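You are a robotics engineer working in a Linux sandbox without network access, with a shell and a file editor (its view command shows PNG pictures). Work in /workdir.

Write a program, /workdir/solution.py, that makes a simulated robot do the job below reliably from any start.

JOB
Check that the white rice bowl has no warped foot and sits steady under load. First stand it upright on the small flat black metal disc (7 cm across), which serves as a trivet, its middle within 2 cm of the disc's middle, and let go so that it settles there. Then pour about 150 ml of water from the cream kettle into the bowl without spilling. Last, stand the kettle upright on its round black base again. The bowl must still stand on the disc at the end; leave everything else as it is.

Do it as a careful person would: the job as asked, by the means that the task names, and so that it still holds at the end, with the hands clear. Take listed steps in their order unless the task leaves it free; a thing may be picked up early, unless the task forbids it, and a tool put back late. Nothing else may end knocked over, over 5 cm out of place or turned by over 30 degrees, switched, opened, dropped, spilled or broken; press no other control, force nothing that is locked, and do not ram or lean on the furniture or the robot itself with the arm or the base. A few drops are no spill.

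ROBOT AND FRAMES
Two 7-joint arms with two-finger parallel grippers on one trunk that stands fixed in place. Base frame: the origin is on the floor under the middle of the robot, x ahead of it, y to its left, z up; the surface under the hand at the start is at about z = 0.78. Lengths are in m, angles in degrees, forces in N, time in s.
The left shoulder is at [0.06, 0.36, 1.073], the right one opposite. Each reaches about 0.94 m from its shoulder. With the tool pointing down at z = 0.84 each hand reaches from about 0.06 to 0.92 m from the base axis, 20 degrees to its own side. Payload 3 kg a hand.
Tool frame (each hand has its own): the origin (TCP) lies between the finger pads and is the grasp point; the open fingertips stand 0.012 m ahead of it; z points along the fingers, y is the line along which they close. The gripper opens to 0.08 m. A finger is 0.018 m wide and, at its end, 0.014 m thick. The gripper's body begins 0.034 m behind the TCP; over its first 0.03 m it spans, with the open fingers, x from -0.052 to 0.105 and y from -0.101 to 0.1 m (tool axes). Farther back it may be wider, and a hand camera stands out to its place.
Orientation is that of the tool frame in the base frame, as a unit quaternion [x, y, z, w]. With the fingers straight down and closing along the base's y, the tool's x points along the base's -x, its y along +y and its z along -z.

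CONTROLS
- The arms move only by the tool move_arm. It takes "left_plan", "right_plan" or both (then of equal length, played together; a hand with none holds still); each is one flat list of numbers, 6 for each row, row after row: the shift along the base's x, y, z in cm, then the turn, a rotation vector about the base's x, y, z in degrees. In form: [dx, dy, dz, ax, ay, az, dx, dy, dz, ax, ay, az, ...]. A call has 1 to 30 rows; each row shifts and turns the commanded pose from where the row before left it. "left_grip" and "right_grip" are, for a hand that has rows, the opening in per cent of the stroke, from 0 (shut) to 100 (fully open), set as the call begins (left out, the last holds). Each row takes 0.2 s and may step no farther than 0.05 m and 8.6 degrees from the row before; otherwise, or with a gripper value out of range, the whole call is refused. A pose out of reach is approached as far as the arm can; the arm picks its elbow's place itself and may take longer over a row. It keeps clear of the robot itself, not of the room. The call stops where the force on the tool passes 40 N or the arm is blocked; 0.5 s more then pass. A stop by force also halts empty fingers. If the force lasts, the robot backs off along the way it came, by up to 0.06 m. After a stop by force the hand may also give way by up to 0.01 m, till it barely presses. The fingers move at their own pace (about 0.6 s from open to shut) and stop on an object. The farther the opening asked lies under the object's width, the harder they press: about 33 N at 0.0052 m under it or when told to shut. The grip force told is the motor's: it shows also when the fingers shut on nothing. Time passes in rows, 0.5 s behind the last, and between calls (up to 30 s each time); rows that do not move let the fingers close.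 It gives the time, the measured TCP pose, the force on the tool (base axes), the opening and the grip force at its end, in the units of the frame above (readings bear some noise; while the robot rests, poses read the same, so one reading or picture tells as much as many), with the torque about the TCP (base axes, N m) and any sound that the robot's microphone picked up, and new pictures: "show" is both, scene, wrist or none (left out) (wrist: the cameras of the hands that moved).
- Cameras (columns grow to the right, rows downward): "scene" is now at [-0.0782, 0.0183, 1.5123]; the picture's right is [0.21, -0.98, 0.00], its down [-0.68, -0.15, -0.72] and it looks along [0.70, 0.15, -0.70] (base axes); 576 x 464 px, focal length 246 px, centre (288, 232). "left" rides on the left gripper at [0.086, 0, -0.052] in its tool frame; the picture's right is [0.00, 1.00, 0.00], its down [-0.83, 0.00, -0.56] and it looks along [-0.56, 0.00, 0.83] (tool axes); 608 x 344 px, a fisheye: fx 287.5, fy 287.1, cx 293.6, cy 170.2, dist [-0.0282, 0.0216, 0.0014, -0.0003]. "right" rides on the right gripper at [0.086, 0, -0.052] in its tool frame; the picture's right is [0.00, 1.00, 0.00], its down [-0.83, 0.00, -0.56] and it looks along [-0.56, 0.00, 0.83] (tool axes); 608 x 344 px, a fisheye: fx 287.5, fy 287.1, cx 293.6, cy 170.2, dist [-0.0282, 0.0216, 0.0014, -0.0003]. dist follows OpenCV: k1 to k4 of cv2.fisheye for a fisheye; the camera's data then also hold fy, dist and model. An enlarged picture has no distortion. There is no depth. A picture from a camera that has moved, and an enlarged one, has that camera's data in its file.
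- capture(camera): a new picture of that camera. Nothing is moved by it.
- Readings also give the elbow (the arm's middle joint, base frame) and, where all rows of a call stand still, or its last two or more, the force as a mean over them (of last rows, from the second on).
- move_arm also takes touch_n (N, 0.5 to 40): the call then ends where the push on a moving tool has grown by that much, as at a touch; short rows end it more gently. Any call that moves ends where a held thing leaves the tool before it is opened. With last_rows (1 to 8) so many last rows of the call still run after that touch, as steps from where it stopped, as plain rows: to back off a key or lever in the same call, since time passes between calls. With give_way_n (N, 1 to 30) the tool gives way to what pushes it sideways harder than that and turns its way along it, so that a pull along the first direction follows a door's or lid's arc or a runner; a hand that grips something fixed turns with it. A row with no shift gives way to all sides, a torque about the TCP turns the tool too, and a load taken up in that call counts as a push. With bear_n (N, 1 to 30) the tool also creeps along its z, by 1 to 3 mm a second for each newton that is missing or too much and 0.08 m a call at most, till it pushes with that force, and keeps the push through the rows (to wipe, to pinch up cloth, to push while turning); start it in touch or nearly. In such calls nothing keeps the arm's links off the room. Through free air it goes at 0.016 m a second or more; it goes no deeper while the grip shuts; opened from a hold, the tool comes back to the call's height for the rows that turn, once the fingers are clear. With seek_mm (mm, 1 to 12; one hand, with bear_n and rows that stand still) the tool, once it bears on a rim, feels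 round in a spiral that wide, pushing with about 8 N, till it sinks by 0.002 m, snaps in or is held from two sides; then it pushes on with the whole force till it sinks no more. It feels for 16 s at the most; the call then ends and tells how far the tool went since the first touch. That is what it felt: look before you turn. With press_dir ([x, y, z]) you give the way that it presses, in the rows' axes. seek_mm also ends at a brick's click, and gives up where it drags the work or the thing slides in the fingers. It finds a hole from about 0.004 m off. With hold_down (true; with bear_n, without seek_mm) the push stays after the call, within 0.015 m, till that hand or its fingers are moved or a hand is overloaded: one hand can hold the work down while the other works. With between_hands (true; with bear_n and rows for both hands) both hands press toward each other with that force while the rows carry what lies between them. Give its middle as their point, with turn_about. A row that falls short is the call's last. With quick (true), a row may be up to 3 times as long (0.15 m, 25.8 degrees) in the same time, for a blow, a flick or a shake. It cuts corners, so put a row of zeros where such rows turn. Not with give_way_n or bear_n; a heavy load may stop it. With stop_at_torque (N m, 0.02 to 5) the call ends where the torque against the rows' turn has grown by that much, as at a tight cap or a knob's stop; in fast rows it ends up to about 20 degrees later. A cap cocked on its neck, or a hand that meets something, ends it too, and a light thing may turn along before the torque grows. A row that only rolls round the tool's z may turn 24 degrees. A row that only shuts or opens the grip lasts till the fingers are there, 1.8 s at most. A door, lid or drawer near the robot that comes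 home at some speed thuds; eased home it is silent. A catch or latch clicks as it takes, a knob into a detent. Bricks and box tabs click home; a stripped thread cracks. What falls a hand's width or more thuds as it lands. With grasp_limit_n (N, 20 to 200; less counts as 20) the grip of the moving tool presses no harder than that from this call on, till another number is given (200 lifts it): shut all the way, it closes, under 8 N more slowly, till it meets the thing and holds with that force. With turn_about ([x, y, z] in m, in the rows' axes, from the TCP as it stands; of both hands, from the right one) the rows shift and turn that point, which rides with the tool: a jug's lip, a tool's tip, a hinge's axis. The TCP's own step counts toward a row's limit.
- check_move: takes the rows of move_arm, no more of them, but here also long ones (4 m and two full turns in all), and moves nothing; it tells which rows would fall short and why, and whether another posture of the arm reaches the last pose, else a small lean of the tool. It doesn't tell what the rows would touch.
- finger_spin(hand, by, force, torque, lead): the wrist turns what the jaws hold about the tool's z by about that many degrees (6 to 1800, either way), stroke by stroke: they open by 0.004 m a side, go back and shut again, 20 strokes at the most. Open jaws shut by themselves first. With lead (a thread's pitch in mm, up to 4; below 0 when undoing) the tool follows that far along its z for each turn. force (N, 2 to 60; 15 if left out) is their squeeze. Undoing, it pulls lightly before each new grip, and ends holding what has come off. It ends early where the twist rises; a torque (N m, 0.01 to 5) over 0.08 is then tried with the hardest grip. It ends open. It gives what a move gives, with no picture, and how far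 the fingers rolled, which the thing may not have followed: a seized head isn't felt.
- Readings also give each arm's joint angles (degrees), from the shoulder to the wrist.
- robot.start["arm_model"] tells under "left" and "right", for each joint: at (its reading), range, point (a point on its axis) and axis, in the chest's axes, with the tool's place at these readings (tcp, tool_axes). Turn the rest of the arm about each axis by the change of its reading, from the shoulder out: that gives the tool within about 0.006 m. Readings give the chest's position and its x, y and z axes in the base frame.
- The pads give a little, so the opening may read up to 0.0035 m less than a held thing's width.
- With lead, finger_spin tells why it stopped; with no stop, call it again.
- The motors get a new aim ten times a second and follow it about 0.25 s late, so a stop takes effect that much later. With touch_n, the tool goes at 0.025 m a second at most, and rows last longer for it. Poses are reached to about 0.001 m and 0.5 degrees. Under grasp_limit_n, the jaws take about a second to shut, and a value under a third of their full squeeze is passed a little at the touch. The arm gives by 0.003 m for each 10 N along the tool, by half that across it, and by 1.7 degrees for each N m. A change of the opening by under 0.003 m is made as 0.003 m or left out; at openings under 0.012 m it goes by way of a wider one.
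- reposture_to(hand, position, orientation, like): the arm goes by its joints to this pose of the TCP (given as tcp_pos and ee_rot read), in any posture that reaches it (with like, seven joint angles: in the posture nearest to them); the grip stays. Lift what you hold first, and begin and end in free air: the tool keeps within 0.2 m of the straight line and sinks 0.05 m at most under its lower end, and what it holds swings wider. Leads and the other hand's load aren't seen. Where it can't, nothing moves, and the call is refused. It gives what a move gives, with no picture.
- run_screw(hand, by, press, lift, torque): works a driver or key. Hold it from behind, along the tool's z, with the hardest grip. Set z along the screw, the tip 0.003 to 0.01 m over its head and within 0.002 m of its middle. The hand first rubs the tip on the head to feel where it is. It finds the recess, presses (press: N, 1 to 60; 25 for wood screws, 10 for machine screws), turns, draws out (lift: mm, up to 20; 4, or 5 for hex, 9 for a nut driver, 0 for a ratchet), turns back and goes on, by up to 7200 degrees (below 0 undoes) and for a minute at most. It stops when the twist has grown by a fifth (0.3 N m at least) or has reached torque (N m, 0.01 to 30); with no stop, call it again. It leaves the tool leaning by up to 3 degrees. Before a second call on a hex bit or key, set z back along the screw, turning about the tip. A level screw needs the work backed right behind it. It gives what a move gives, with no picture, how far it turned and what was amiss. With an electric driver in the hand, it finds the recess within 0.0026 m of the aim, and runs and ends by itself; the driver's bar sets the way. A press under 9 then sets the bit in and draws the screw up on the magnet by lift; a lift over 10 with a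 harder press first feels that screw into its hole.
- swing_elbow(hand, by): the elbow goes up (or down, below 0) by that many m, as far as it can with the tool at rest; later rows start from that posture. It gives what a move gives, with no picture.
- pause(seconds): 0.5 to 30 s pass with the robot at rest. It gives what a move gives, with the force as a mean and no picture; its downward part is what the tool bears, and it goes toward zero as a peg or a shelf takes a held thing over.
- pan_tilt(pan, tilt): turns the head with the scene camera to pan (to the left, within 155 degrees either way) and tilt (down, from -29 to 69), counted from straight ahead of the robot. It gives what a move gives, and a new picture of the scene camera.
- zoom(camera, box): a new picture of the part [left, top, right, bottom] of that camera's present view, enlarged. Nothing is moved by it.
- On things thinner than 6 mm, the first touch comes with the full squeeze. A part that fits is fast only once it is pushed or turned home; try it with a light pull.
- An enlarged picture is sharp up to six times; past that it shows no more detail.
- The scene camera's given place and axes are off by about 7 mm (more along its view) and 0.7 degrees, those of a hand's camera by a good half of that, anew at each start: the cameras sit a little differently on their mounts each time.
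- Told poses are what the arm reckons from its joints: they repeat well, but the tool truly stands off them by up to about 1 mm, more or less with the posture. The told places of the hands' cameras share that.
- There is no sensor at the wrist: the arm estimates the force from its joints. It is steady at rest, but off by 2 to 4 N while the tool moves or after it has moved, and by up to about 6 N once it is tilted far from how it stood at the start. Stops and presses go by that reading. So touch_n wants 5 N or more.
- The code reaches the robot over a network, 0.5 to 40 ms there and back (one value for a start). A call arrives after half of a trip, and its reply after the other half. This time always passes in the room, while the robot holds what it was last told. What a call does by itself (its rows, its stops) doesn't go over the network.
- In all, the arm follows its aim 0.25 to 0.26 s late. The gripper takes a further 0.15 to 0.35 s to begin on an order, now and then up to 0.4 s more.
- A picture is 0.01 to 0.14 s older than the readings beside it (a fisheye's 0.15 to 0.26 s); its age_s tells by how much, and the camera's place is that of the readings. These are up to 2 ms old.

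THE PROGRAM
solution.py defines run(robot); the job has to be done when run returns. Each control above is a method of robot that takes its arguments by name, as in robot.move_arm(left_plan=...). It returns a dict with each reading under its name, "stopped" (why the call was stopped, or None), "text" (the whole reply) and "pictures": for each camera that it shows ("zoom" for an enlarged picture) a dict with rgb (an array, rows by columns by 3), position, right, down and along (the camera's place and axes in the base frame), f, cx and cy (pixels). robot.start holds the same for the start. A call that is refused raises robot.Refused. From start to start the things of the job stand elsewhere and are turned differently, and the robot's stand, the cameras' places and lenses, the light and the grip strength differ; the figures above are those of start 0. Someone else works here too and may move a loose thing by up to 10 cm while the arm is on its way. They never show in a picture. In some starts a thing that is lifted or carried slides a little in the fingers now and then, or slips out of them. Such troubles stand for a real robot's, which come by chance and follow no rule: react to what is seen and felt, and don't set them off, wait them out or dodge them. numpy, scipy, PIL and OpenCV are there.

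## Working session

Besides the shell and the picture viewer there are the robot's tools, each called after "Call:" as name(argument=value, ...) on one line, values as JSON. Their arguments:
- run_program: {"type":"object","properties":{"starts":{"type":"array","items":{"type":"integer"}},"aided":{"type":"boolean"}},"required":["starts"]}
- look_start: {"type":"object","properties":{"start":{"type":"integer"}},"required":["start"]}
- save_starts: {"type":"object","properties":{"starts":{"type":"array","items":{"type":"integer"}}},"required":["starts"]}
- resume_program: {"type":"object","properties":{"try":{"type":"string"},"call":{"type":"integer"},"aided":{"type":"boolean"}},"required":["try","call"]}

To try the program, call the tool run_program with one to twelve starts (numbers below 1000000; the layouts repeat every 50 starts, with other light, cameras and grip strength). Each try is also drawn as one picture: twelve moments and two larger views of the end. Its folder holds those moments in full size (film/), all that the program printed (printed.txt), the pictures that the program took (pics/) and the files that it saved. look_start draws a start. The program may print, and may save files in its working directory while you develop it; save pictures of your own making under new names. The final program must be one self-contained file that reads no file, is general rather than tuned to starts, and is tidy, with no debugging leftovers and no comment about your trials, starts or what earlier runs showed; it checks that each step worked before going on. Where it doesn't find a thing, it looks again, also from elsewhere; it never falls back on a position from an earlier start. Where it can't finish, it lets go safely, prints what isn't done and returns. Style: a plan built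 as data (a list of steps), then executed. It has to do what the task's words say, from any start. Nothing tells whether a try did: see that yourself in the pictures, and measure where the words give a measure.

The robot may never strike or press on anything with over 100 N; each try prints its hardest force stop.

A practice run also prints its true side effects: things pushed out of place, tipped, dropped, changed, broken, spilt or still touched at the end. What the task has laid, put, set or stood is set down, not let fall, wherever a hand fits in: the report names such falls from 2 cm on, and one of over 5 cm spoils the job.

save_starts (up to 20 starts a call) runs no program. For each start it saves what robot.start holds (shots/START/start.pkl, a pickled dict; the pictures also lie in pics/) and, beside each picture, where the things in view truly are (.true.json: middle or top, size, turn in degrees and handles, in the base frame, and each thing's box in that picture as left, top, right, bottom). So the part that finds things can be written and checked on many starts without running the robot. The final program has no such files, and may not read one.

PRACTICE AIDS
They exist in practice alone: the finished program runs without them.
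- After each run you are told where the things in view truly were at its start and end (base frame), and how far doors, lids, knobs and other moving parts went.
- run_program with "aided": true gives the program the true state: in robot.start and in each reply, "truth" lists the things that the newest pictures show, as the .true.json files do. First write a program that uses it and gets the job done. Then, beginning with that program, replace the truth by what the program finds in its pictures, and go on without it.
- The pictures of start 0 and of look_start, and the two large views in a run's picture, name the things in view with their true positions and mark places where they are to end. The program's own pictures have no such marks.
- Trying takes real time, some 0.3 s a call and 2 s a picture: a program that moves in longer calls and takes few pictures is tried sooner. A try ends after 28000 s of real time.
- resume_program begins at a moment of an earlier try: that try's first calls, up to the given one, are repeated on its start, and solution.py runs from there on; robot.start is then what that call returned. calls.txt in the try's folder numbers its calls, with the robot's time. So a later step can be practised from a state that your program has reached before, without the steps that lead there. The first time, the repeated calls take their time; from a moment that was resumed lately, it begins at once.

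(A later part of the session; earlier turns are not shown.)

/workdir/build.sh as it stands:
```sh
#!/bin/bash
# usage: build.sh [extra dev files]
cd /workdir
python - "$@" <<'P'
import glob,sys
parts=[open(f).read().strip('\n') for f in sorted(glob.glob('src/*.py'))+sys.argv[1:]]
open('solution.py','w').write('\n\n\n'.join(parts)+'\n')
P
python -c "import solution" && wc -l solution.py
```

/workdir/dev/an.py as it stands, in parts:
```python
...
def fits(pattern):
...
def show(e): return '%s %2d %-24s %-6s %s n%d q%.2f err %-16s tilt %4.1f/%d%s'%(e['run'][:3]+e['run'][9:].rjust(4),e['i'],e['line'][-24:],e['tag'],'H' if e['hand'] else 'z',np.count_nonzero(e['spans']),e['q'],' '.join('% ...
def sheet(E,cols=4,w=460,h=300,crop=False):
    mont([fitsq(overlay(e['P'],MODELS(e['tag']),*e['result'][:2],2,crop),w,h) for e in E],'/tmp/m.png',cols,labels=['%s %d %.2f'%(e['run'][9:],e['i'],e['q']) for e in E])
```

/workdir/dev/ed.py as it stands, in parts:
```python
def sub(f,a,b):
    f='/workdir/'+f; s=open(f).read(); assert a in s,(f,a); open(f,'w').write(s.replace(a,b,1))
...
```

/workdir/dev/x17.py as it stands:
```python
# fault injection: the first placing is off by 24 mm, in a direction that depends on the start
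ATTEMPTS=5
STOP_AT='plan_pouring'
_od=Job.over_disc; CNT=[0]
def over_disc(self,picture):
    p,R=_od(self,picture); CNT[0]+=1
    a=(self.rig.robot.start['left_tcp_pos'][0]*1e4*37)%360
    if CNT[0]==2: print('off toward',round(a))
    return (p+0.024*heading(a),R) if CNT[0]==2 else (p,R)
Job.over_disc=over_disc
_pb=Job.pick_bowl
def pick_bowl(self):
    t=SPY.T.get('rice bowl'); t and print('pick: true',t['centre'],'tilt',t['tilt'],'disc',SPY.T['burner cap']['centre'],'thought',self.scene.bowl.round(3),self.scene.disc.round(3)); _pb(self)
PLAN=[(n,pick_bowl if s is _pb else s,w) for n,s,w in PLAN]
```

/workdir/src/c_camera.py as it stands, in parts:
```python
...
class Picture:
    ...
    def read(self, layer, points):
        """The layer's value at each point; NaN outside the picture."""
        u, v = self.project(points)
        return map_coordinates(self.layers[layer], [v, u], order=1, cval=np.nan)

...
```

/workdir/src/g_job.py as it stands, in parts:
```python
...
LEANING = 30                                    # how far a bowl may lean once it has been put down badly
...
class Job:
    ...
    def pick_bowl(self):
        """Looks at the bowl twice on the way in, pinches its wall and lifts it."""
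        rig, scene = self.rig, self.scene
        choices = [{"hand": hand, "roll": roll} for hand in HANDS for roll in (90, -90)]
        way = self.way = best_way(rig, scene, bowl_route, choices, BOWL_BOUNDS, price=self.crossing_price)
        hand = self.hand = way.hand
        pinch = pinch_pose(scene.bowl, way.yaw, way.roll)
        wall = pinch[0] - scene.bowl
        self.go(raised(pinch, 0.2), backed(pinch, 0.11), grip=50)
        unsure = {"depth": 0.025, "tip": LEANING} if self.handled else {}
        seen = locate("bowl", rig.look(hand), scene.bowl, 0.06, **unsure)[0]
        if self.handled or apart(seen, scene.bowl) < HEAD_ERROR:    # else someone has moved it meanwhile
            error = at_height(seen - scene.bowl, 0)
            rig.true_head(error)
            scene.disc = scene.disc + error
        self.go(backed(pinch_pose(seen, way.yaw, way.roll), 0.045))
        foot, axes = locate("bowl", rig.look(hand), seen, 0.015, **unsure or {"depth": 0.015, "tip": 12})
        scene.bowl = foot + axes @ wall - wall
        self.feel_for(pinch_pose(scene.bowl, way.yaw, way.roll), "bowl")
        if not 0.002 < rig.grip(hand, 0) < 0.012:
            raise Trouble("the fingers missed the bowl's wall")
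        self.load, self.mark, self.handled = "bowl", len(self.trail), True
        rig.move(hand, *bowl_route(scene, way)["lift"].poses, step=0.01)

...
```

```bash
cd /workdir; cat src/c_camera.py src/d_things.py; cat dev/an.py
```

```text
# ---------------------------------------------------------------- pictures and outline fitting

class Picture:
    """A picture whose layers are read at points in space."""

    def __init__(self, data, shift=0):
        self.data = data
        self.eye = np.array(data["position"]) + shift
        self.axes = np.array([data["right"], data["down"], data["along"]])
        rgb = cv2.GaussianBlur(np.asarray(data["rgb"], np.float32), (0, 0), 0.6)
        grey, logs = rgb.mean(2), np.log(cv2.GaussianBlur(rgb, (0, 0), 0.8) + 20)
        bright = grey / np.percentile(grey, 80)
        warm, green = logs[..., 0] - logs[..., 2], logs[..., 1] - logs[..., ::2].mean(2)
        # The tint is the warmth of what is nearly white. Any strong colour, blue too, counts as warm.
        tint, greenness = (layer - np.median(layer[bright > 0.8]) for layer in (warm, green))
        tint[np.hypot(tint + 0.04, 1.5 * greenness) > 0.16] = 0.12
        self.layers = {"bright": bright, "red": logs[..., 0], "warm": warm, "green": green, "tint": tint}

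    def project(self, points):
        data = self.data
        x, y, z = np.moveaxis((points - self.eye) @ self.axes.T, -1, 0)
        if data.get("model") == "fisheye":
            out = np.hypot(x, y) + 1e-9
            angle = np.arctan2(out, z)
            scale = angle * np.polyval([*data["dist"][::-1], 1], angle ** 2) / out
        else:
            scale = 1 / np.maximum(z, 1e-3)
        return data["cx"] + data["f"] * x * scale, data["cy"] + data.get("fy", data["f"]) * y * scale

    def read(self, layer, points):
        """The layer's value at each point; NaN outside the picture."""
        u, v = self.project(points)
        return map_coordinates(self.layers[layer], [v, u], order=1, cval=np.nan)

    def box(self, centre, radius):
        """The part of the picture that holds a ball."""
        u, v = self.project(centre)
        half = radius * self.data["f"] / ((centre - self.eye) @ self.axes[2])
        height, width = self.layers["bright"].shape
        box = np.clip([u - 1.25 * half, v - half, u + 1.25 * half, v + half], 0, [width, height] * 2)
        return [int(edge) for edge in box]


def polyline(corners, count):
    """Evenly spaced points along a line through the corners, and its direction at them."""
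    corners = np.array(corners, float)
    run = np.concatenate([[0], np.cumsum(np.linalg.norm(np.diff(corners, axis=0), axis=1))])
    at = (np.arange(count) + 0.5) / count * run[-1]
    before, after = (np.stack([np.interp(at + d, run, c) for c in corners.T], 1) for d in (-5e-4, 5e-4))
    return (before + after) / 2, after - before


def edge(corners, count, eye, inside):
    """Points along a line, and the normals that lead away from the inside as the eye sees it."""
    points, tangents = polyline(corners, count)
    normals = unit(np.cross(tangents, points - eye))
    return points, normals * np.sign((normals * (points - inside)).sum(1, keepdims=True))


def circle(radius, z, eye, count):
    return edge(ring(radius, z, 60)[np.arange(61) % 60], count, eye, z * UP)


def silhouette(profile, eye, count):
    """The outline of a convex round body, given as (radius, height) pairs."""
    points = np.concatenate([ring(r, z, 60) for r, z in profile])
    view = unit(points.mean(0) - eye)
    across = np.linalg.svd(view[None])[2][1:]
    flat = (points - eye) @ across.T / ((points - eye) @ view)[:, None]
    hull = cv2.convexHull(np.float32(1000 * flat), returnPoints=False)[:, 0]
    return edge(points[np.append(hull, hull[0])], count, eye, points.mean(0))


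def where(outline, keep):
    chosen = keep(outline[0])
    return outline[0][chosen], outline[1][chosen]


def fit(picture, model, pose, spans, widths=(0.005, 0.002, 0.0007)):
    """Lays a model on a picture, from coarse to fine. model(eye) lists (outline, layer, step of the
    layer along the normals); pose(*offsets) places it, for offsets within the spans. Returns the
    best pose and how well it matches, up to 1."""
    spans = np.array(spans, float)
    best, reach, free = 0 * spans, spans, np.count_nonzero(spans)
    for width in widths:
        p, R = pose(*best)
        eye = (picture.eye - p) @ R
        edges = model(eye)
        width = max(width, 1.3 * np.linalg.norm(eye) / picture.data["f"])

        def placed(points, offsets):
            p, R = pose(*offsets)
            return p[..., None, :] + points @ R.swapaxes(-1, -2)

        def match(*offsets):
            votes = np.concatenate([np.tanh((picture.read(layer, placed(points + width * normals, offsets))
                                             - picture.read(layer, placed(points - width * normals, offsets))) / step)
                                    for (points, normals), layer, step in edges], 1)
            return np.nansum(votes, 1) / np.maximum(np.isfinite(votes).sum(1), 0.6 * votes.shape[1])

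        bounds = np.stack([np.maximum(best - reach, -spans), np.minimum(best + reach, spans)], 1)
        best, quality = search(match, bounds, 50 * free, 3 * free + 4, best)
        # The next round keeps each offset to where it moves the outline by a few widths.
        rays = unit(placed(edges[0][0][0], (best + np.vstack([0 * spans, np.diag(spans)])).T) - picture.eye)
        moved = np.linalg.norm(rays[1:] - rays[0], axis=-1).mean(1) * np.linalg.norm(eye)
        reach = spans / np.maximum(moved / (2 * width), 1)
    return (*pose(*best), quality)
# ---------------------------------------------------------------- how the things look
# Each model is given about the middle of the thing's foot, the kettle's with its spout along x.

POOL = np.array([(0.024, 0.054, 5), (0.0348, 0.045, 26), (0.0466, 0.033, 88), (0.0514, 0.0275, 129),
                 (0.0546, 0.0216, 180), (0.0585, 0.012, 272)]).T    # radius, depth under the rim, ml
HANDLE = [(-0.068, 0, 0.178), (-0.1, 0, 0.181), (-0.113, 0, 0.173), (-0.121, 0, 0.162),
          (-0.126, 0, 0.065), (-0.117, 0, 0.0515), (-0.105, 0, 0.044), (-0.084, 0, 0.04)]
SWITCH = np.array([(0.107, -0.013, 0.022), (0.1255, -0.013, 0.021), (0.1255, 0.013, 0.021),
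                   (0.107, 0.013, 0.022)]) @ spin(2, 120).T


def pads_model(eye):
    """The dark pads of the open fingers, in the tool frame."""
    corners = np.array([(0.009, 0.0405, 0.0089), (0.009, 0.0495, 0.0089), (0.009, 0.0495, -0.0056),
                        (0.009, 0.0396, -0.0146), (0.009, 0.0346, -0.0146)])
    return [(edge(corners * (1, side, 1), 30, eye, (0.009, 0.04 * side, -0.005)), "bright", 0.4) for side in (1, -1)]


def bowl_model(eye):
    """Bluer inside than the counter, with a bright band for a rim."""
    outer, inner = circle(0.0652, 0.062, eye, 50), circle(0.0615, 0.061, eye, 50)
    return [(outer, "tint", 0.04), (outer, "bright", -0.08), (inner, "bright", 0.08)]


def disc_model(eye):
    return [(silhouette([(0.034, 0.007), (0.0347, 0.0127), (0.004, DISC_HEIGHT)], eye, 50), "bright", 0.5)]


def base_model(eye):
    """The front of the base, which a kettle on it does not hide."""
    outline = silhouette([(0.09, -0.016), (0.09, 0.005)], eye, 70)
    return [(where(outline, lambda p: p @ unit(eye * (1, 1, 0)) > -0.02), "bright", 0.5)]


def kettle_model(eye):
    """Both sides of the handle, the flanks, the lid, the black band round the foot and the switch."""
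    bar, along = polyline(HANDLE, 36)
    across = unit(np.cross(along, bar - eye))
    body = silhouette([(0.08, 0.02), (0.061, 0.19)], eye, 70)
    return [((bar + 0.012 * across, across), "bright", 0.3), ((bar - 0.012 * across, -across), "bright", 0.3),
            (where(body, lambda p: abs(p[:, 2] - 0.105) < 0.078), "warm", -0.1),
            (silhouette([(0.0595, 0.1978), (0.045, 0.2035), (0.02, 0.208)], eye, 50), "bright", 0.3),
            (where(circle(0.08, 0.02, eye, 60), lambda p: p @ unit(eye * (1, 1, 0)) > 0.04), "bright", -0.4),
            (edge(SWITCH, 30, eye, SWITCH.mean(0)), "bright", 0.3)]


def mount_error(picture, tool):
    """How far a hand camera sits from its told place (tool frame), by where it sees its own fingers."""
    p, R = tool
    seen, _, quality = fit(picture, pads_model, lambda *shift: (p - vectors(*shift) @ R.T, R), [0.012] * 3)
    return (p - seen) @ R if quality > 0.4 else np.zeros(3)


# Each thing's model, the least match that counts, and the height and radius of a ball round it.
LOOKS = {"bowl": (bowl_model, 0.27, 0.055, 0.08), "disc": (disc_model, 0.48, 0.01, 0.06),
         "base": (base_model, 0.35, 0.0, 0.11), "kettle": (kettle_model, 0.3, 0.11, 0.15)}


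def best_match(name, picture, place, reach, depth=0, tip=0, yaw=0, turn=0):
    """The pose of a thing within reach of the place, and how well it matches. It may also be nearer
    or farther by depth, tipped by tip, and turned from yaw by turn."""
    model, _, height, _ = LOOKS[name]
    view = unit(place + height * UP - picture.eye)

    def pose(dx, dy, along, about_x, about_y, by):
        R = spin(0, about_x) @ spin(1, about_y) @ spin(2, yaw + by)
        return place + vectors(dx, dy, height) + np.multiply.outer(along, view) - height * R[..., 2], R
    return fit(picture, model, pose, [reach, reach, depth, tip, tip, turn])


def best_of(matches):
    return max(matches, key=lambda match: match[2])


def accepted(name, match, visible=1.0):
    p, R, quality = match
    if quality < visible * LOOKS[name][1]:
        raise Trouble(f"the {name} is not where it should be")
    return p, R


def locate(name, picture, place, reach, visible=1.0, **freedom):
    return accepted(name, best_match(name, picture, place, reach, **freedom), visible)


def held_bowl(picture, tool, roll):
    """The pose of the bowl in the hand whose camera took the picture. It may have swung or slid."""
    wall, axes = pinch_pose(np.zeros(3), 0, roll)

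    def pose(swung, leaning, dx, dy, dz):
        R = tool[1] @ spin(1, swung) @ spin(0, leaning) @ axes.T
        return tool[0] + vectors(dx, dy, dz + 0.009) @ tool[1].T - R @ wall, R
    match = fit(picture, bowl_model, pose, [20, 4, 0.007, 0.002, 0.015], (0.002, 0.001, 0.0007))
    return accepted("bowl", match, 0.8)


def held_kettle(picture, tool, quick=False):
    """How the kettle hangs in the hand whose camera took the picture: its pose in the tool frame."""
    def match_near(lean, slide):
        def pose(more_lean, more_slide, swivel, roll, dy, dz):
            p, R = hooked_kettle(lean + more_lean, slide + more_slide, swivel, roll)
            return tool[0] + (p + vectors(0.0, dy, dz)) @ tool[1].T, tool[1] @ R
        return fit(picture, kettle_model, pose, [17, 0.026, 10] + ([0, 0, 0] if quick else [8, 0.004, 0.006]))
    guesses = [(-3, 0.018)] if quick else [(-3, 0.018), (3, 0.012), (-15, 0.045)]
    p, R = accepted("kettle", best_of(match_near(*guess) for guess in guesses), 0.5)
    return (p - tool[0]) @ tool[1], tool[1].T @ R


def water_in(picture, bowl):
    """The ml in a bowl at that pose, by the width of the bluer pool in it."""
    axis = bowl[1][:, 2]
    rim = bowl[0] + BOWL_HEIGHT * axis
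    warm, red = (picture.read(layer, rim + ring(0.057, 0, 90)) for layer in ("warm", "red"))
    covered = (picture.layers["warm"] > np.nanpercentile(warm, 25) + 0.1) | (
        picture.layers["red"] < np.nanpercentile(red, 60) - 0.7)
    picture.layers["pool"] = np.where(cv2.dilate(np.uint8(covered), np.ones((7, 7))), np.nan,
                                      cv2.GaussianBlur(picture.layers["warm"], (0, 0), 1.2))

    def votes(radius, dx, dy, width):
        centre = rim + 0.035 * (axis - UP) + vectors(dx, dy, 0.0) - np.interp(radius, *POOL[:2])[:, None] * axis
        outer, inner = (centre[:, None] + ring(1, 0, 90) * (radius + d)[:, None, None] for d in (width, -width))
        rays = picture.eye - outer
        through = outer + rays * ((rim - outer) @ axis / (rays @ axis))[..., None]
        step = np.tanh((picture.read("pool", outer) - picture.read("pool", inner)) / 0.04)
        return np.where(np.linalg.norm(through - rim, axis=-1) < 0.06, step, np.nan)

    def match(*pool):
        both = np.concatenate([votes(*pool, width) for width in (0.001, 0.0025)], 1)
        return np.nansum(both, 1) / np.maximum(np.isfinite(both).sum(1), 60)

    if np.isfinite(votes(np.array([0.052]), 0.0, 0.0, 0.001)).mean() < 0.2:
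        raise Trouble("the inside of the bowl is hidden")
    best, quality = search(match, [POOL[0, [0, -1]], (-0.0015, 0.0015), (-0.0015, 0.0015)], 100, 6)
    return np.interp(best[0], POOL[0], POOL[2]) if quality > 0.35 else 0.0


# Where, seen along x, a thing shows (1) or does not show (-1) a kind of colour.
SIGNS = {
    "bowl": [("pale", 1, ring(0.048, 0.058, 10)), ("pale", 1, ring(0.02, 0.05, 4)),
             ("pale", -1, ring(0.088, 0.05, 14))],
    "disc": [("dark", 1, ring(0.02, 0.014, 8)), ("dark", -1, ring(0.052, 0.008, 14))],
    "kettle": [("cream", 1, np.concatenate([ring(0.03, z, 4) for z in (0.04, 0.08, 0.12)])),
               ("cream", -1, np.array([(0, y, z) for y in (-0.095, 0.095) for z in (0.06, 0.14)])),
               ("dark", 1, ring(0.085, 0.015, 12)[4:9]), ("dark", 1, ring(0.03, 0.215, 5))],
    "urn": [("dark", 1, ring(0.11, 0.02, 18)[6:13]), ("dark", 1, ring(0.11, 0.07, 18)[6:13]),
            ("dark", -1, ring(0.15, 0.0, 18)[6:13]), ("dark", -1, ring(0.11, 0.14, 18)[7:12])]}


class Overview:
    """A picture of the whole counter, sorted by colour against the counter's own."""
    CORNER, CELL = np.array([0.26, -0.7, TABLE]), 0.008

    def __init__(self, picture):
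        self.picture = picture
        self.grid = self.CORNER + self.CELL * vectors(*np.indices((90, 190)), 0)
        counter = {name: np.nanmedian(picture.read(name, self.grid[10:60, 50:140])) for name in picture.layers}
        bright = picture.layers["bright"] / counter["bright"]
        warm, green = (picture.layers[name] - counter[name] for name in ("warm", "green"))
        cream = (bright > 0.55) & (abs(warm - 0.27) < 0.17) & (abs(green) < 0.1)
        kinds = {"dark": bright < 0.45, "cream": cream,
                 "pale": (bright > 0.7) & (abs(warm + 0.11) < 0.088) & (abs(green) < 0.04),
                 "plain": (abs(bright - 1) < 0.25) & (np.hypot(warm, green) < 0.06),
                 "coloured": (np.hypot(warm, 1.5 * green) > 0.25) & ~cream}
        picture.layers.update({name: np.float32(mask) for name, mask in kinds.items()})

    def candidates(self, name, count=3):
        """The places on the counter that look most like the thing's foot, best first."""
        places = self.grid[:, :165].reshape(-1, 3)
        facing = spin(2, bearing(places - self.picture.eye)).swapaxes(1, 2)
        score = sum(sign * np.nan_to_num(self.picture.read(kind, places[:, None] + points @ facing)).mean(1)
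                    for kind, sign, points in SIGNS[name])
        for _ in range(count):
            best = places[score.argmax()]
            near = np.linalg.norm(places - best, axis=1) < 0.06
            yield places[near & (score > score.max() - 0.1)].mean(0)
            score[near] = -9

    def clutter(self):
        """Distance function of the coloured things of about a mug's height."""
        taken = np.all([self.picture.read("coloured", self.grid + z * UP) > 0.5 for z in (0.02, 0.06)], 0)
        on_counter = np.maximum.accumulate(self.picture.read("plain", self.grid) > 0.9)
        free = distance_transform_edt(~(taken & on_counter)) * self.CELL

        def beside(x, y):
            cells = [(x - self.CORNER[0]) / self.CELL, (y - self.CORNER[1]) / self.CELL]
            return map_coordinates(free, cells, order=1, mode="nearest")
        return prism(beside, TABLE + 0.1)
exec(open('/workdir/dev/v0.py').read())
import os
MODELS=lambda t:globals()[t+'_model']
class Lazy(Picture):
    def __init__(s,data,eye,axes): s.data,s.eye,s.axes=data,eye,axes
    def __getattr__(s,n):
        if n!='layers': raise AttributeError(n)
        s.layers=Picture(s.data).layers; return s.layers
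def fits(pattern):
    out=[]
    for d in sorted(glob.glob(f'/workdir/runs/{pattern}*')):
        name=os.path.basename(d)
        try: G=log(name)
        except Exception: continue
        cache={}
        for i,e in enumerate(G['log']):
            if 'axes' not in e: continue
            k=id(e['pic'])
            if k not in cache:
                P=Lazy(e['pic'],e['eye'],e['axes']); cache[k]=P
            e['P']=cache[k]; e['run']=name; e['i']=i; e['hand']=e['pic'].get('model')=='fisheye'; T=e['T']; out.append(e)
            if e['tag']=='water' or not T: continue
            p,R,e['q']=e['result']; n={'bowl':'rice bowl','disc':'burner cap','base':'kettle base','kettle':'kettle'}[e['tag']]
            if n not in T: e['err']=np.full(3,np.nan); e['tilt']=-1; continue
            t=T[n]; c=np.array(t['centre']); e['tilt']=t['tilt']; e['true']=c
            if e['tag']=='bowl': e['err']=p+R@(0.0315*UP)-c
            elif e['tag']=='kettle': e['err']=p+R@BAR-np.array(t['handles'][0]); e['dyaw']=wrap(bearing(R[:,0])-t['yaw']-180); e['true']=np.array(t['handles'][0])-0.125*heading(t['yaw'])-0.113*UP
            else: e['err']=(p-c)*(1,1,0)
    return out
def show(e): return '%s %2d %-24s %-6s %s n%d q%.2f err %-16s tilt %4.1f/%d%s'%(e['run'][:3]+e['run'][9:].rjust(4),e['i'],e['line'][-24:],e['tag'],'H' if e['hand'] else 'z',np.count_nonzero(e['spans']),e['q'],' '.join('%4.0f'%x for x in e['err']*1000),tilt(e['result'][1]),e['tilt'],' yaw %.1f'%e['dyaw'] if 'dyaw' in e else '')
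def sheet(E,cols=4,w=460,h=300,crop=False):
    mont([fitsq(overlay(e['P'],MODELS(e['tag']),*e['result'][:2],2,crop),w,h) for e in E],'/tmp/m.png',cols,labels=['%s %d %.2f'%(e['run'][9:],e['i'],e['q']) for e in E])
```

```bash
cd /workdir; cat src/e_rig.py src/f_routes.py; ls runs/060_start203 runs/060_start203/pics | head -100; cat runs/060_start203/printed.txt
```

```text
# ---------------------------------------------------------------- the robot

HEAD_ERROR, HEAD_DEPTH = 0.04, 0.08                 # how far the head may be off, across and along its view
HOME_POSTURE = [0, -46, -18, 126, -13, 99, -15]     # the joints of either arm in its home pose


def rows_through(poses, step, turn):
    rows = []
    for (p0, R0), (p, R) in zip(poses, poses[1:]):
        rotation = Rotation.from_matrix(R @ R0.T).as_rotvec(degrees=True)
        count = int(max(np.linalg.norm(p - p0) / step, np.linalg.norm(rotation) / turn)) + 1
        rows += [np.concatenate([100 * (p - p0), rotation]) / count] * count
    return rows


class Rig:
    """The robot and its latest readings."""

    def __init__(self, robot):
        self.robot, self.readings = robot, robot.start
        self.arms = {hand: Arm(robot.start, hand) for hand in HANDS}
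        self.mounts = {hand: mount_error(Picture(robot.start["pictures"][hand]), self.pose(hand)) for hand in HANDS}
        self.head, self.head_error = None, np.zeros(3)

    def pose(self, hand):
        turn = Rotation.from_quat(self.readings[hand + "_ee_rot"])
        return np.array(self.readings[hand + "_tcp_pos"]), turn.as_matrix()

    def posture(self, hand):
        return np.radians(self.readings[hand + "_joint angles"])

    def opening(self, hand):
        return self.readings[hand + "_opening"]

    def play(self, hand, rows, grip=None, **options):
        """Plays rows. Tells whether a touch ended them; any other stop is trouble."""
        if grip is not None:
            options[hand + "_grip"] = grip
        for first in range(0, len(rows), 30):
            plan = {hand + "_plan": np.ravel(rows[first:first + 30]).tolist()}
            self.readings = self.robot.move_arm(**plan, **options)
            stopped = self.readings["stopped"]
            if stopped and "as was asked" in stopped:
                return True
            if stopped:
                raise Trouble(f"the {hand} arm stopped: {stopped}")
            if "out of reach" in self.readings["text"]:
                break
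        return False

    def move(self, hand, *poses, step=0.03, turn=6, **options):
        """Goes straight from pose to pose, by at most step and turn a row. Tells whether a touch ended it."""
        touched = self.play(hand, rows_through((self.pose(hand), *poses), step, turn), **options)
        if not touched and np.linalg.norm(self.pose(hand)[0] - poses[-1][0]) > 0.02:
            raise OutOfReach(f"the {hand} hand fell short of its aim")
        return touched

    def straighten(self, hand):
        """An arm's joints drift over an errand. Gives an arm at home its usual posture again."""
        if np.abs(np.degrees(self.posture(hand)) - HOME_POSTURE).max() > 20:
            p, R = home_pose(hand)
            with suppress(self.robot.Refused):
                self.readings = self.robot.reposture_to(hand=hand, position=p.tolist(), like=HOME_POSTURE,
                                                        orientation=Rotation.from_matrix(R).as_quat().tolist())

    def reaches(self, hand, poses):
        rows = rows_through((self.pose(hand), *poses), np.inf, np.inf)
        with suppress(self.robot.Refused):
            return "fall short" not in self.robot.check_move(**{hand + "_plan": np.ravel(rows).tolist()})["text"]
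        return False

    def grip(self, hand, percent, **options):
        self.play(hand, np.zeros((9, 6)), grip=percent, **options)
        return self.opening(hand)

    def rest(self, seconds):
        self.readings = self.robot.pause(seconds=seconds)

    def picture(self, hand):
        return Picture(self.readings["pictures"][hand], self.pose(hand)[1] @ self.mounts[hand])

    def look(self, hand):
        self.play(hand, np.zeros((2, 6)), show="wrist")
        return self.picture(hand)

    def turn_head(self, pan, down):
        self.readings = self.robot.pan_tilt(pan=pan, tilt=down)
        self.head = Picture(self.readings["pictures"]["scene"], self.head_error)

    def zoom(self, centre, radius):
        """An enlarged head picture of a ball in space."""
        reply = self.robot.zoom(camera="scene", box=self.head.box(centre, radius))
        return Picture(reply["pictures"]["zoom"], self.head_error)

    def spot(self, name, place, reach, yaws=(0,), **freedom):
        """The pose of a thing near the place and at its height, by the head. The head's own place is
        least sure along its view, so the distance comes from that height and not from the thing's size."""
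        height, size = LOOKS[name][2:]
        picture = self.zoom(place + height * UP, size + reach)
        matches = [best_match(name, picture, place, reach, HEAD_DEPTH, yaw=yaw, **freedom) for yaw in yaws]
        p, R = accepted(name, best_of(matches))
        ray = p + height * R[:, 2] - picture.eye
        return p + ray * (place[2] - p[2]) / ray[2], R

    def true_head(self, error):
        """Corrects the head camera's place by how far a hand found a thing from where the head saw it."""
        self.head_error = self.head_error + error
        self.head = Picture(self.head.data, self.head_error)
# ---------------------------------------------------------------- routes
# A route names the legs of an errand. It depends on a way: a hand and some free parameters,
# which are chosen by simulating the arm along the route.

Leg = namedtuple("Leg", "poses shape obstacles")
CARRY_HEIGHT = 0.04                             # of the bowl's foot: it clears the disc even after a slide
HOOK_BACK, DRAW = 0.075, 0.02


def kettle_obstacles(foot):
    return [post(foot, 0.135, SEAT + 0.175), post(foot, 0.06, SEAT + 0.2)]


def sight(place, eye, first):
    """The head's line of sight to a place, as an obstacle that begins some way from it."""
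    view = unit(eye - place)
    return cluster(rods((place + first * view, place + 0.7 * view, 0.025, 14)))


def bowl_route(scene, way):
    """Pinches the bowl's wall and carries the bowl low over the counter to the disc."""
    pinch = pinch_pose(scene.bowl, way.yaw, way.roll)
    lifted = pinch_pose(at_height(scene.bowl, TABLE + CARRY_HEIGHT), way.yaw, way.roll)
    over, R = pinch_pose(at_height(scene.disc, TABLE + CARRY_HEIGHT), way.last_yaw, way.roll)
    beside = over - 0.06 * R[..., 0]            # from here the camera sees the disc past the bowl
    midway = ((lifted[0] + beside) / 2 + np.cross(UP, beside - lifted[0]) * np.asarray(way.detour)[..., None],
              tool_axes((way.yaw + way.last_yaw) / 2, PINCH_DIP, way.roll))
    loaded, around = bowl_in_hand(way.roll), [COUNTER, scene.clutter, *kettle_obstacles(scene.kettle)]
    return {"approach": Leg([raised(pinch, 0.2)], OPEN_HAND, around),
            "pinch": Leg([pinch], PALM, around),
            "lift": Leg([lifted], PALM, around),
            "carry": Leg([midway, (beside, R)], loaded, around),
            "set down": Leg([(over, R)], loaded, around),
            "leave": Leg([raised((over, R), 0.2), home_pose(way.hand)], OPEN_HAND, around)}


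BOWL_BOUNDS = {"yaw": (-75, 75), "last_yaw": (-100, 100), "detour": (-0.4, 0.4)}


def stroke_route(scene, way, spout):
    """Turns the kettle on its base by the lid's knob, lifting a little to ease its foot."""
    over = (at_height(scene.kettle, SEAT + KNOB_HEIGHT + 0.15) - 0.14 * heading(way.yaw), tool_axes(way.yaw, 82, 180))
    arc = [raised(knob_pose(scene.kettle, spout + way.by * s, way.yaw + way.by * (s - 0.5), way.dip), 0.003 * (s > 0))
           for s in np.linspace(0, 1, 4)]
    around = [COUNTER, scene.clutter]
    return {"approach": Leg([over, backed(arc[0], 0.05)], OPEN_HAND, around),
            "turn": Leg(arc, PALM, around + kettle_obstacles(scene.kettle)),
            "leave": Leg([backed(arc[-1], 0.05), over], OPEN_HAND, around)}


def twist_route(scene, way):
    """Three strokes in a row."""
    strokes = [stroke_route(scene, way, scene.spout + k * way.by) for k in range(3)]
    legs = {(k, name): leg for k, stroke in enumerate(strokes) for name, leg in stroke.items()}
    return {**legs, "home": Leg([home_pose(way.hand)], OPEN_HAND, [])}


TWIST_BOUNDS = {"yaw": (-70, 70), "dip": (50, 88)}


def kettle_route(scene, way):
    """Hooks the handle, carries the kettle to the bowl and tips it, with the pool in the head's sight.
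    A kettle at the limit of the arm's reach is taken to be drawn nearer first."""
    hook = backed(hook_pose(scene.kettle, way.spout), np.asarray(way.nearer)[..., None])
    ready, wedged = backed(hook, HOOK_BACK), (hook[0], tool_axes(way.spout, -WEDGED))
    via = vectors(way.x, way.y, way.z), tool_axes(way.yaw, way.dip)
    waiting = vectors(way.wait_x, way.wait_y, way.wait_z), tool_axes(way.wait_yaw, 20)
    around = [COUNTER, scene.clutter, post(scene.bowl, BOWL_RADIUS, scene.bowl[2] + BOWL_HEIGHT)]
    watched = [COUNTER, scene.clutter, sight(scene.bowl + 0.04 * UP, scene.eye, 0.2)]

    def tipped(*dips):
        return [pour_pose(scene.bowl, way.wait_yaw + way.last_turn, dip, usual_hang(dip)) for dip in dips]
    return {"approach": Leg([via, raised(ready, 0.15)], OPEN_HAND, around + kettle_obstacles(scene.kettle)),
            "hook": Leg([ready, hook, wedged], PALM, around),
            "lift": Leg([raised(wedged, 0.04), backed(raised(hook, 0.1), 0.04)], PALM, around),
            "carry": Leg([waiting], kettle_in_hand(0), around),
            "see the base": Leg([waiting], kettle_in_hand(0), [sight(scene.kettle, scene.eye, 0.05)]),
            "aim": Leg(tipped(35), kettle_in_hand(0), around),
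            "tip": Leg(tipped(55), kettle_in_hand(0), watched),
            "pour": Leg(tipped(70, 82), kettle_in_hand(75), watched),
            "pour on": Leg(tipped(94, 101), kettle_in_hand(94), watched)}


KETTLE_BOUNDS = {"x": (0.3, 0.65), "y": (-0.4, 0.4), "z": (1.1, 1.35), "yaw": (-100, 100), "dip": (20, 70),
                 "wait_x": (0.36, 0.72), "wait_y": (-0.4, 0.45), "wait_z": (1.05, 1.3), "wait_yaw": (-100, 100),
                 "last_turn": (-100, 100), "nearer": (0, DRAW)}


def best_way(rig, scene, route, choices, bounds, effort=(40, 3), price=lambda way: 0, guess=None):
    """The best way along a route that an arm can follow. Each choice fixes the hand and some parameters;
    the others are sought within the bounds, and again while no way has room to spare."""
    found, first = [], guess and [getattr(guess, name) for name in bounds]
    for least_margin in (0.01, 0.005, 0, -0.01):
        for choice in choices:
            hand, other = choice["hand"], OTHER[choice["hand"]]
            room = KEEP_OUT + [post(scene.urn, 0.16, TABLE + 0.44), *rig.arms[other].obstacles(rig.posture(other))]

            def way_of(free):
                return SimpleNamespace(**choice, **dict(zip(bounds, free)))

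            def rate(*free):
                trial = Trial(rig.arms[hand], rig.posture(hand), len(free[0]))
                for leg in route(scene, way_of(free)).values():
                    trial.through(leg.poses, leg.shape, room + leg.obstacles)
                return -trial.cost - price(way_of(free)), trial.margin

            best = search(lambda *free: rate(*free)[0], list(bounds.values()), *effort, first)[0]
            if rig.reaches(hand, [pose for leg in route(scene, way_of(best)).values() for pose in leg.poses]):
                found.append((*np.ravel(rate(*best[:, None])), way_of(best)))
        if found:
            _, margin, way = max(found, key=lambda entry: entry[0])
            if margin > least_margin:
                return way
    raise Trouble("no arm has a free way")
runs/060_start203:
calls.txt
film
film.png
log.pkl
pics
printed.txt
solution.py

runs/060_start203/pics:
000_left.json
000_left.png
000_right.json
000_right.png
000_scene.json
000_scene.png
004_scene.json
004_scene.png
005_zoom.json
005_zoom.png
006_zoom.json
006_zoom.png
007_zoom.json
007_zoom.png
015_left.json
015_left.png
017_left.json
017_left.png
023_left.json
023_left.png
026_left.json
026_left.png
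030_left.json
030_left.png
032_left.json
032_left.png
040_left.json
040_left.png
044_scene.json
044_scene.png
045_zoom.json
045_zoom.png
046_zoom.json
046_zoom.png
047_zoom.json
047_zoom.png
055_left.json
055_left.png
057_left.json
057_left.png
061_scene.json
061_scene.png
062_zoom.json
062_zoom.png
063_zoom.json
063_zoom.png
064_zoom.json
064_zoom.png
072_left.json
072_left.png
074_left.json
074_left.png
078_scene.json
078_scene.png
079_zoom.json
079_zoom.png
080_zoom.json
080_zoom.png
081_zoom.json
081_zoom.png
089_left.json
089_left.png
091_left.json
091_left.png
095_scene.json
095_scene.png
096_zoom.json
096_zoom.png
097_zoom.json
097_zoom.png
098_zoom.json
098_zoom.png
106_left.json
106_left.png
108_left.json
108_left.png
pick: true [0.621, 0.127, 0.812] tilt 0 disc [0.481, 0.113, 0.788] thought [0.611 0.123 0.78 ] [0.474 0.108 0.78 ]
off toward 37
Could not stand the bowl on the disc: the bowl is not where it should be.
pick: true [0.527, 0.133, 0.821] tilt 25 disc [0.481, 0.113, 0.788] thought [0.527 0.131 0.78 ] [0.483 0.112 0.78 ]
Could not pick up the bowl: the bowl is not where it should be.
pick: true [0.527, 0.133, 0.821] tilt 25 disc [0.481, 0.113, 0.788] thought [0.511 0.13  0.78 ] [0.467 0.112 0.78 ]
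Could not pick up the bowl: the bowl is not where it should be.
pick: true [0.527, 0.133, 0.821] tilt 25 disc [0.481, 0.113, 0.788] thought [0.51  0.131 0.78 ] [0.466 0.112 0.78 ]
Could not pick up the bowl: the bowl is not where it should be.
pick: true [0.527, 0.133, 0.821] tilt 25 disc [0.481, 0.113, 0.788] thought [0.511 0.13  0.78 ] [0.467 0.111 0.78 ]
Could not pick up the bowl: the bowl is not where it should be.
Not done: standing the bowl on the disc; pouring 150 ml into the bowl
end t 141.7 calls 95
```

```bash
cd /workdir; export OMP_NUM_THREADS=1; cat > /tmp/a.py <<'E'
exec(open('/workdir/dev/an.py').read())
E=[e for e in fits('060_start203') if e['i'] in (15,24,25,34,35,45)]
for e in E: print(show(e))
sheet(E,cols=3,w=608,h=344)
E
python /tmp/a.py
```

```text
060 203 15 place_bowl               bowl   H n5 q0.16 err  -35   12   22   tilt 12.0/25
060 203 24 pick_bowl/pick_bowl      bowl   H n5 q0.41 err   -4    2    6   tilt 25.1/25
060 203 25 pick_bowl/pick_bowl      bowl   H n5 q0.24 err  -10    6    8   tilt 25.0/25
060 203 34 pick_bowl/pick_bowl      bowl   H n5 q0.37 err   -5    2    6   tilt 24.9/25
060 203 35 pick_bowl/pick_bowl      bowl   H n5 q0.24 err  -11    7    9   tilt 25.3/25
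060 203 45 pick_bowl/pick_bowl      bowl   H n5 q0.24 err  -10    7    9   tilt 25.1/25
```

View /tmp/m.png

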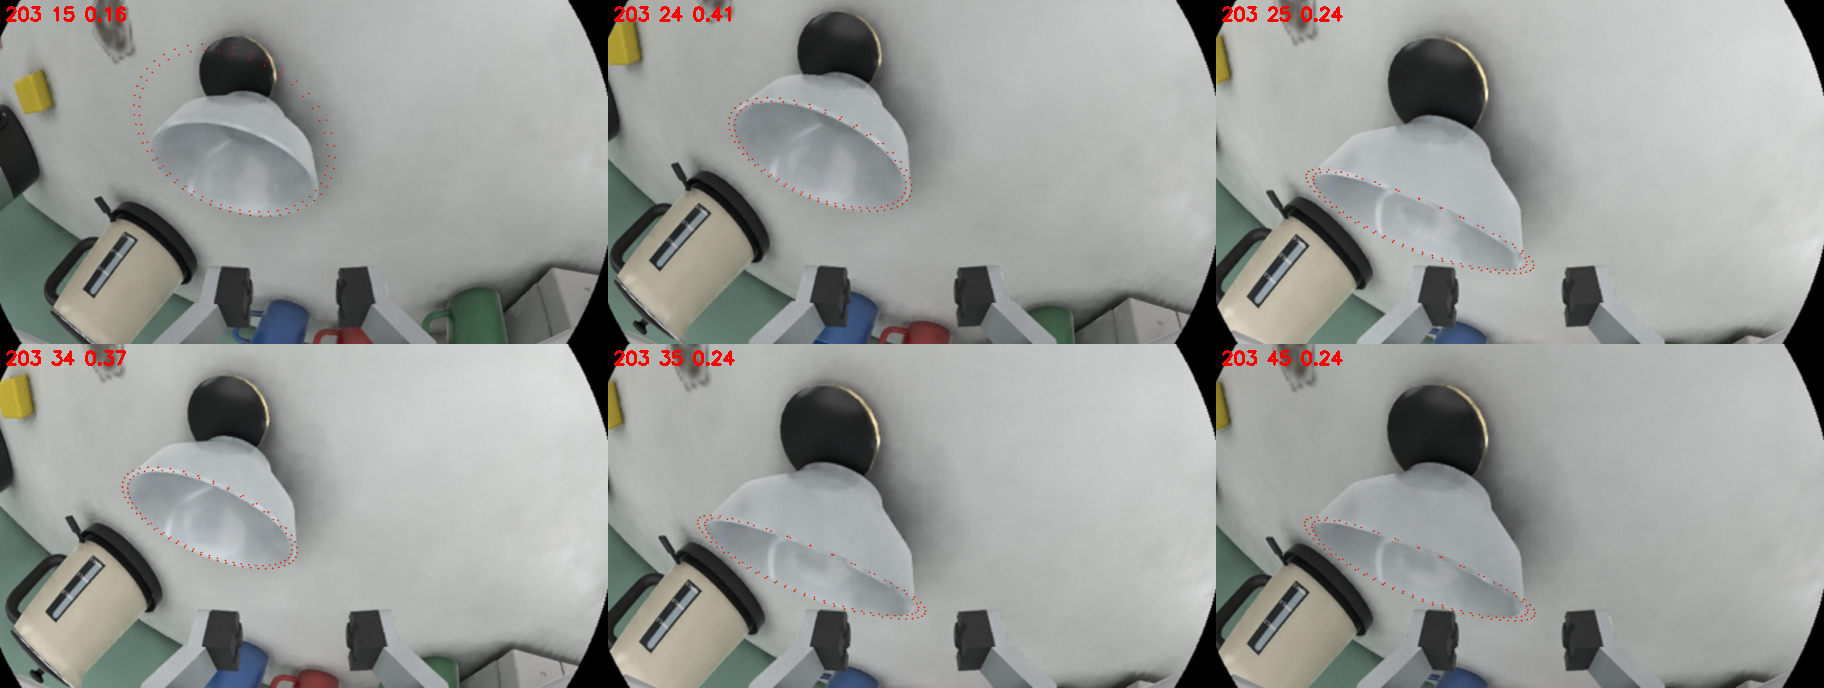

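```bash
cd /workdir; export OMP_NUM_THREADS=1; python - <<'E'
exec(open('dev/ed.py').read())
sub(G,'unsure = {"depth": 0.025, "tip": LEANING} if self.handled else {}','unsure = {"depth": 0.025, "tip": LEANING, "visible": 0.7} if self.handled else {}')
E
grep -n "def pinch_pose" -A12 src/b_arm.py src/a_geometry.py; ./build.sh dev/x17.py dev/shim.py
```

```text
src/a_geometry.py:123:def pinch_pose(foot, yaw, roll):
src/a_geometry.py-124-    """Fingers astride the wall of a bowl, on the side opposite yaw."""
src/a_geometry.py-125-    return foot + PINCH_HEIGHT * UP - PINCH_RADIUS * heading(yaw), tool_axes(yaw, PINCH_DIP, roll)
src/a_geometry.py-126-
src/a_geometry.py-127-
src/a_geometry.py-128-def knob_pose(foot, spout, yaw, dip):
src/a_geometry.py-129-    """Fingers round the lid's knob of a kettle whose spout points that way."""
src/a_geometry.py-130-    return foot + KNOB_HEIGHT * UP + KNOB_OUT * heading(spout), tool_axes(yaw, dip, 180)
src/a_geometry.py-131-
src/a_geometry.py-132-
src/a_geometry.py-133-def hook_pose(foot, spout):
src/a_geometry.py-134-    """Level fingers that shut round the handle, with its bar caught behind the pads."""
src/a_geometry.py-135-    return foot + HOOK_HEIGHT * UP - HOOK_OUT * heading(spout), tool_axes(spout, 0)
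1434 solution.py
```

Call:
run_program(starts=[203], aided=true)

```text
start 203: the program ran to its end; ended at 193 s after 129 calls; force stops 0; side effects: none; picture: runs/061_start203/film.png
truly, at the start (base frame, m): rice bowl middle [0.621, 0.127, 0.812], turned 157.0 degrees; burner cap middle [0.481, 0.113, 0.788], turned -179.0 degrees; kettle middle [0.79, -0.097, 0.894], turned -90.0 degrees; kettle lid middle [0.791, -0.069, 0.995], turned to -0.0 degrees (shut 0.0, open 82.0); kettle switch middle [0.693, -0.121, 0.818], turned to -0.0 degrees (shut 0.0, open 14.0); microwave power dial middle [0.59, 0.547, 0.974], turned to 180.0 degrees (shut 0.0, open 180.0); sponge middle [0.53, -0.3, 0.795]; urn lid middle [0.691, -0.56, 1.187], turned -90.0 degrees; microwave timer dial middle [0.59, 0.547, 0.877], turned to -0.0 degrees (shut 0.0, open 300.0); kettle base middle [0.79, -0.066, 0.791], turned -90.0 degrees; urn tap lever middle [0.535, -0.56, 0.953], turned to 0.0 degrees (shut 0.0, open 60.0); urn heat dial middle [0.582, -0.5, 0.831], turned to 180.0 degrees (shut 180.0, open 0.0); mug middle [0.713, 0.418, 0.828], turned -80.0 degrees
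truly, at the end (base frame, m): rice bowl middle [0.471, 0.108, 0.828], turned -173.0 degrees; burner cap middle [0.467, 0.108, 0.788], turned -174.0 degrees; kettle middle [0.79, -0.097, 0.894], turned -90.0 degrees; urn lid middle [0.691, -0.56, 1.187], turned -90.0 degrees; urn tap lever middle [0.535, -0.56, 0.953], turned to 0.0 degrees (shut 0.0, open 60.0); microwave power dial middle [0.59, 0.547, 0.974], turned to 180.0 degrees (shut 0.0, open 180.0)
truly, parts that move: kettle lid turns from 0 (shut) to 82 (open) degrees: -0 at the start, -0 to -0 on the way, -0 at the end; kettle switch turns from 0 (shut) to 14 (open) degrees: -0 at the start, -0 to -0 on the way, -0 at the end; microwave power dial turns from 0 (shut) to 180 (open) degrees: 180 at the start, 180 to 180 on the way, 180 at the end; microwave timer dial turns from 0 (shut) to 300 (open) degrees: -0 at the start, -0 to -0 on the way, -0 at the end; urn tap lever turns from 0 (shut) to 60 (open) degrees: 0 at the start, 0 to 0 on the way, 0 at the end; urn heat dial turns from 180 (shut) to 0 (open) degrees: 180 at the start, 180 to 180 on the way, 180 at the end
pick: true [0.621, 0.127, 0.812] tilt 0 disc [0.481, 0.113, 0.788] thought [0.611 0.122 0.78 ] [0.474 0.108 0.78 ]
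off toward 37
Could not stand the bowl on the disc: the bowl is not where it should be.
pick: true [0.525, 0.133, 0.822] tilt 27 disc [0.481, 0.113, 0.788] thought [0.525 0.131 0.78 ] [0.483 0.113 0.78 ]
MOVED rice bowl [0.525, 0.133, 0.822] [0.513, 0.133, 0.823] call 50 t 73.6 [0.07 0.82]
MOVED burner cap [0.481, 0.113, 0.788] [0.472, 0.11, 0.788] call 50 t 73.6 [0.11 0.81]
Could not carry the bowl to the disc: the bowl is not where it should be.
pick: true [0.511, 0.142, 0.821] tilt 25 disc [0.472, 0.11, 0.788] thought [0.495 0.135 0.78 ] [0.456 0.109 0.78 ]
Could not stand the bowl on the disc: the bowl does not stand well on the disc.
pick: true [0.455, 0.104, 0.828] tilt 3 disc [0.467, 0.108, 0.788] thought [0.442 0.104 0.796] [0.467 0.107 0.78 ]
end t 192.6 calls 129
```

```bash
cd /workdir; export OMP_NUM_THREADS=1; ./build.sh; python dev/unused.py; awk 'length>120' src/*.py; rm -rf src_v6; cp -r src src_v6; md5sum solution.py
```

```text
1354 solution.py
unused {'__init__', '_'}
undefined set()
always {'job'}
7fff062e37870c8545ac03b7786a4bfb  solution.py
```

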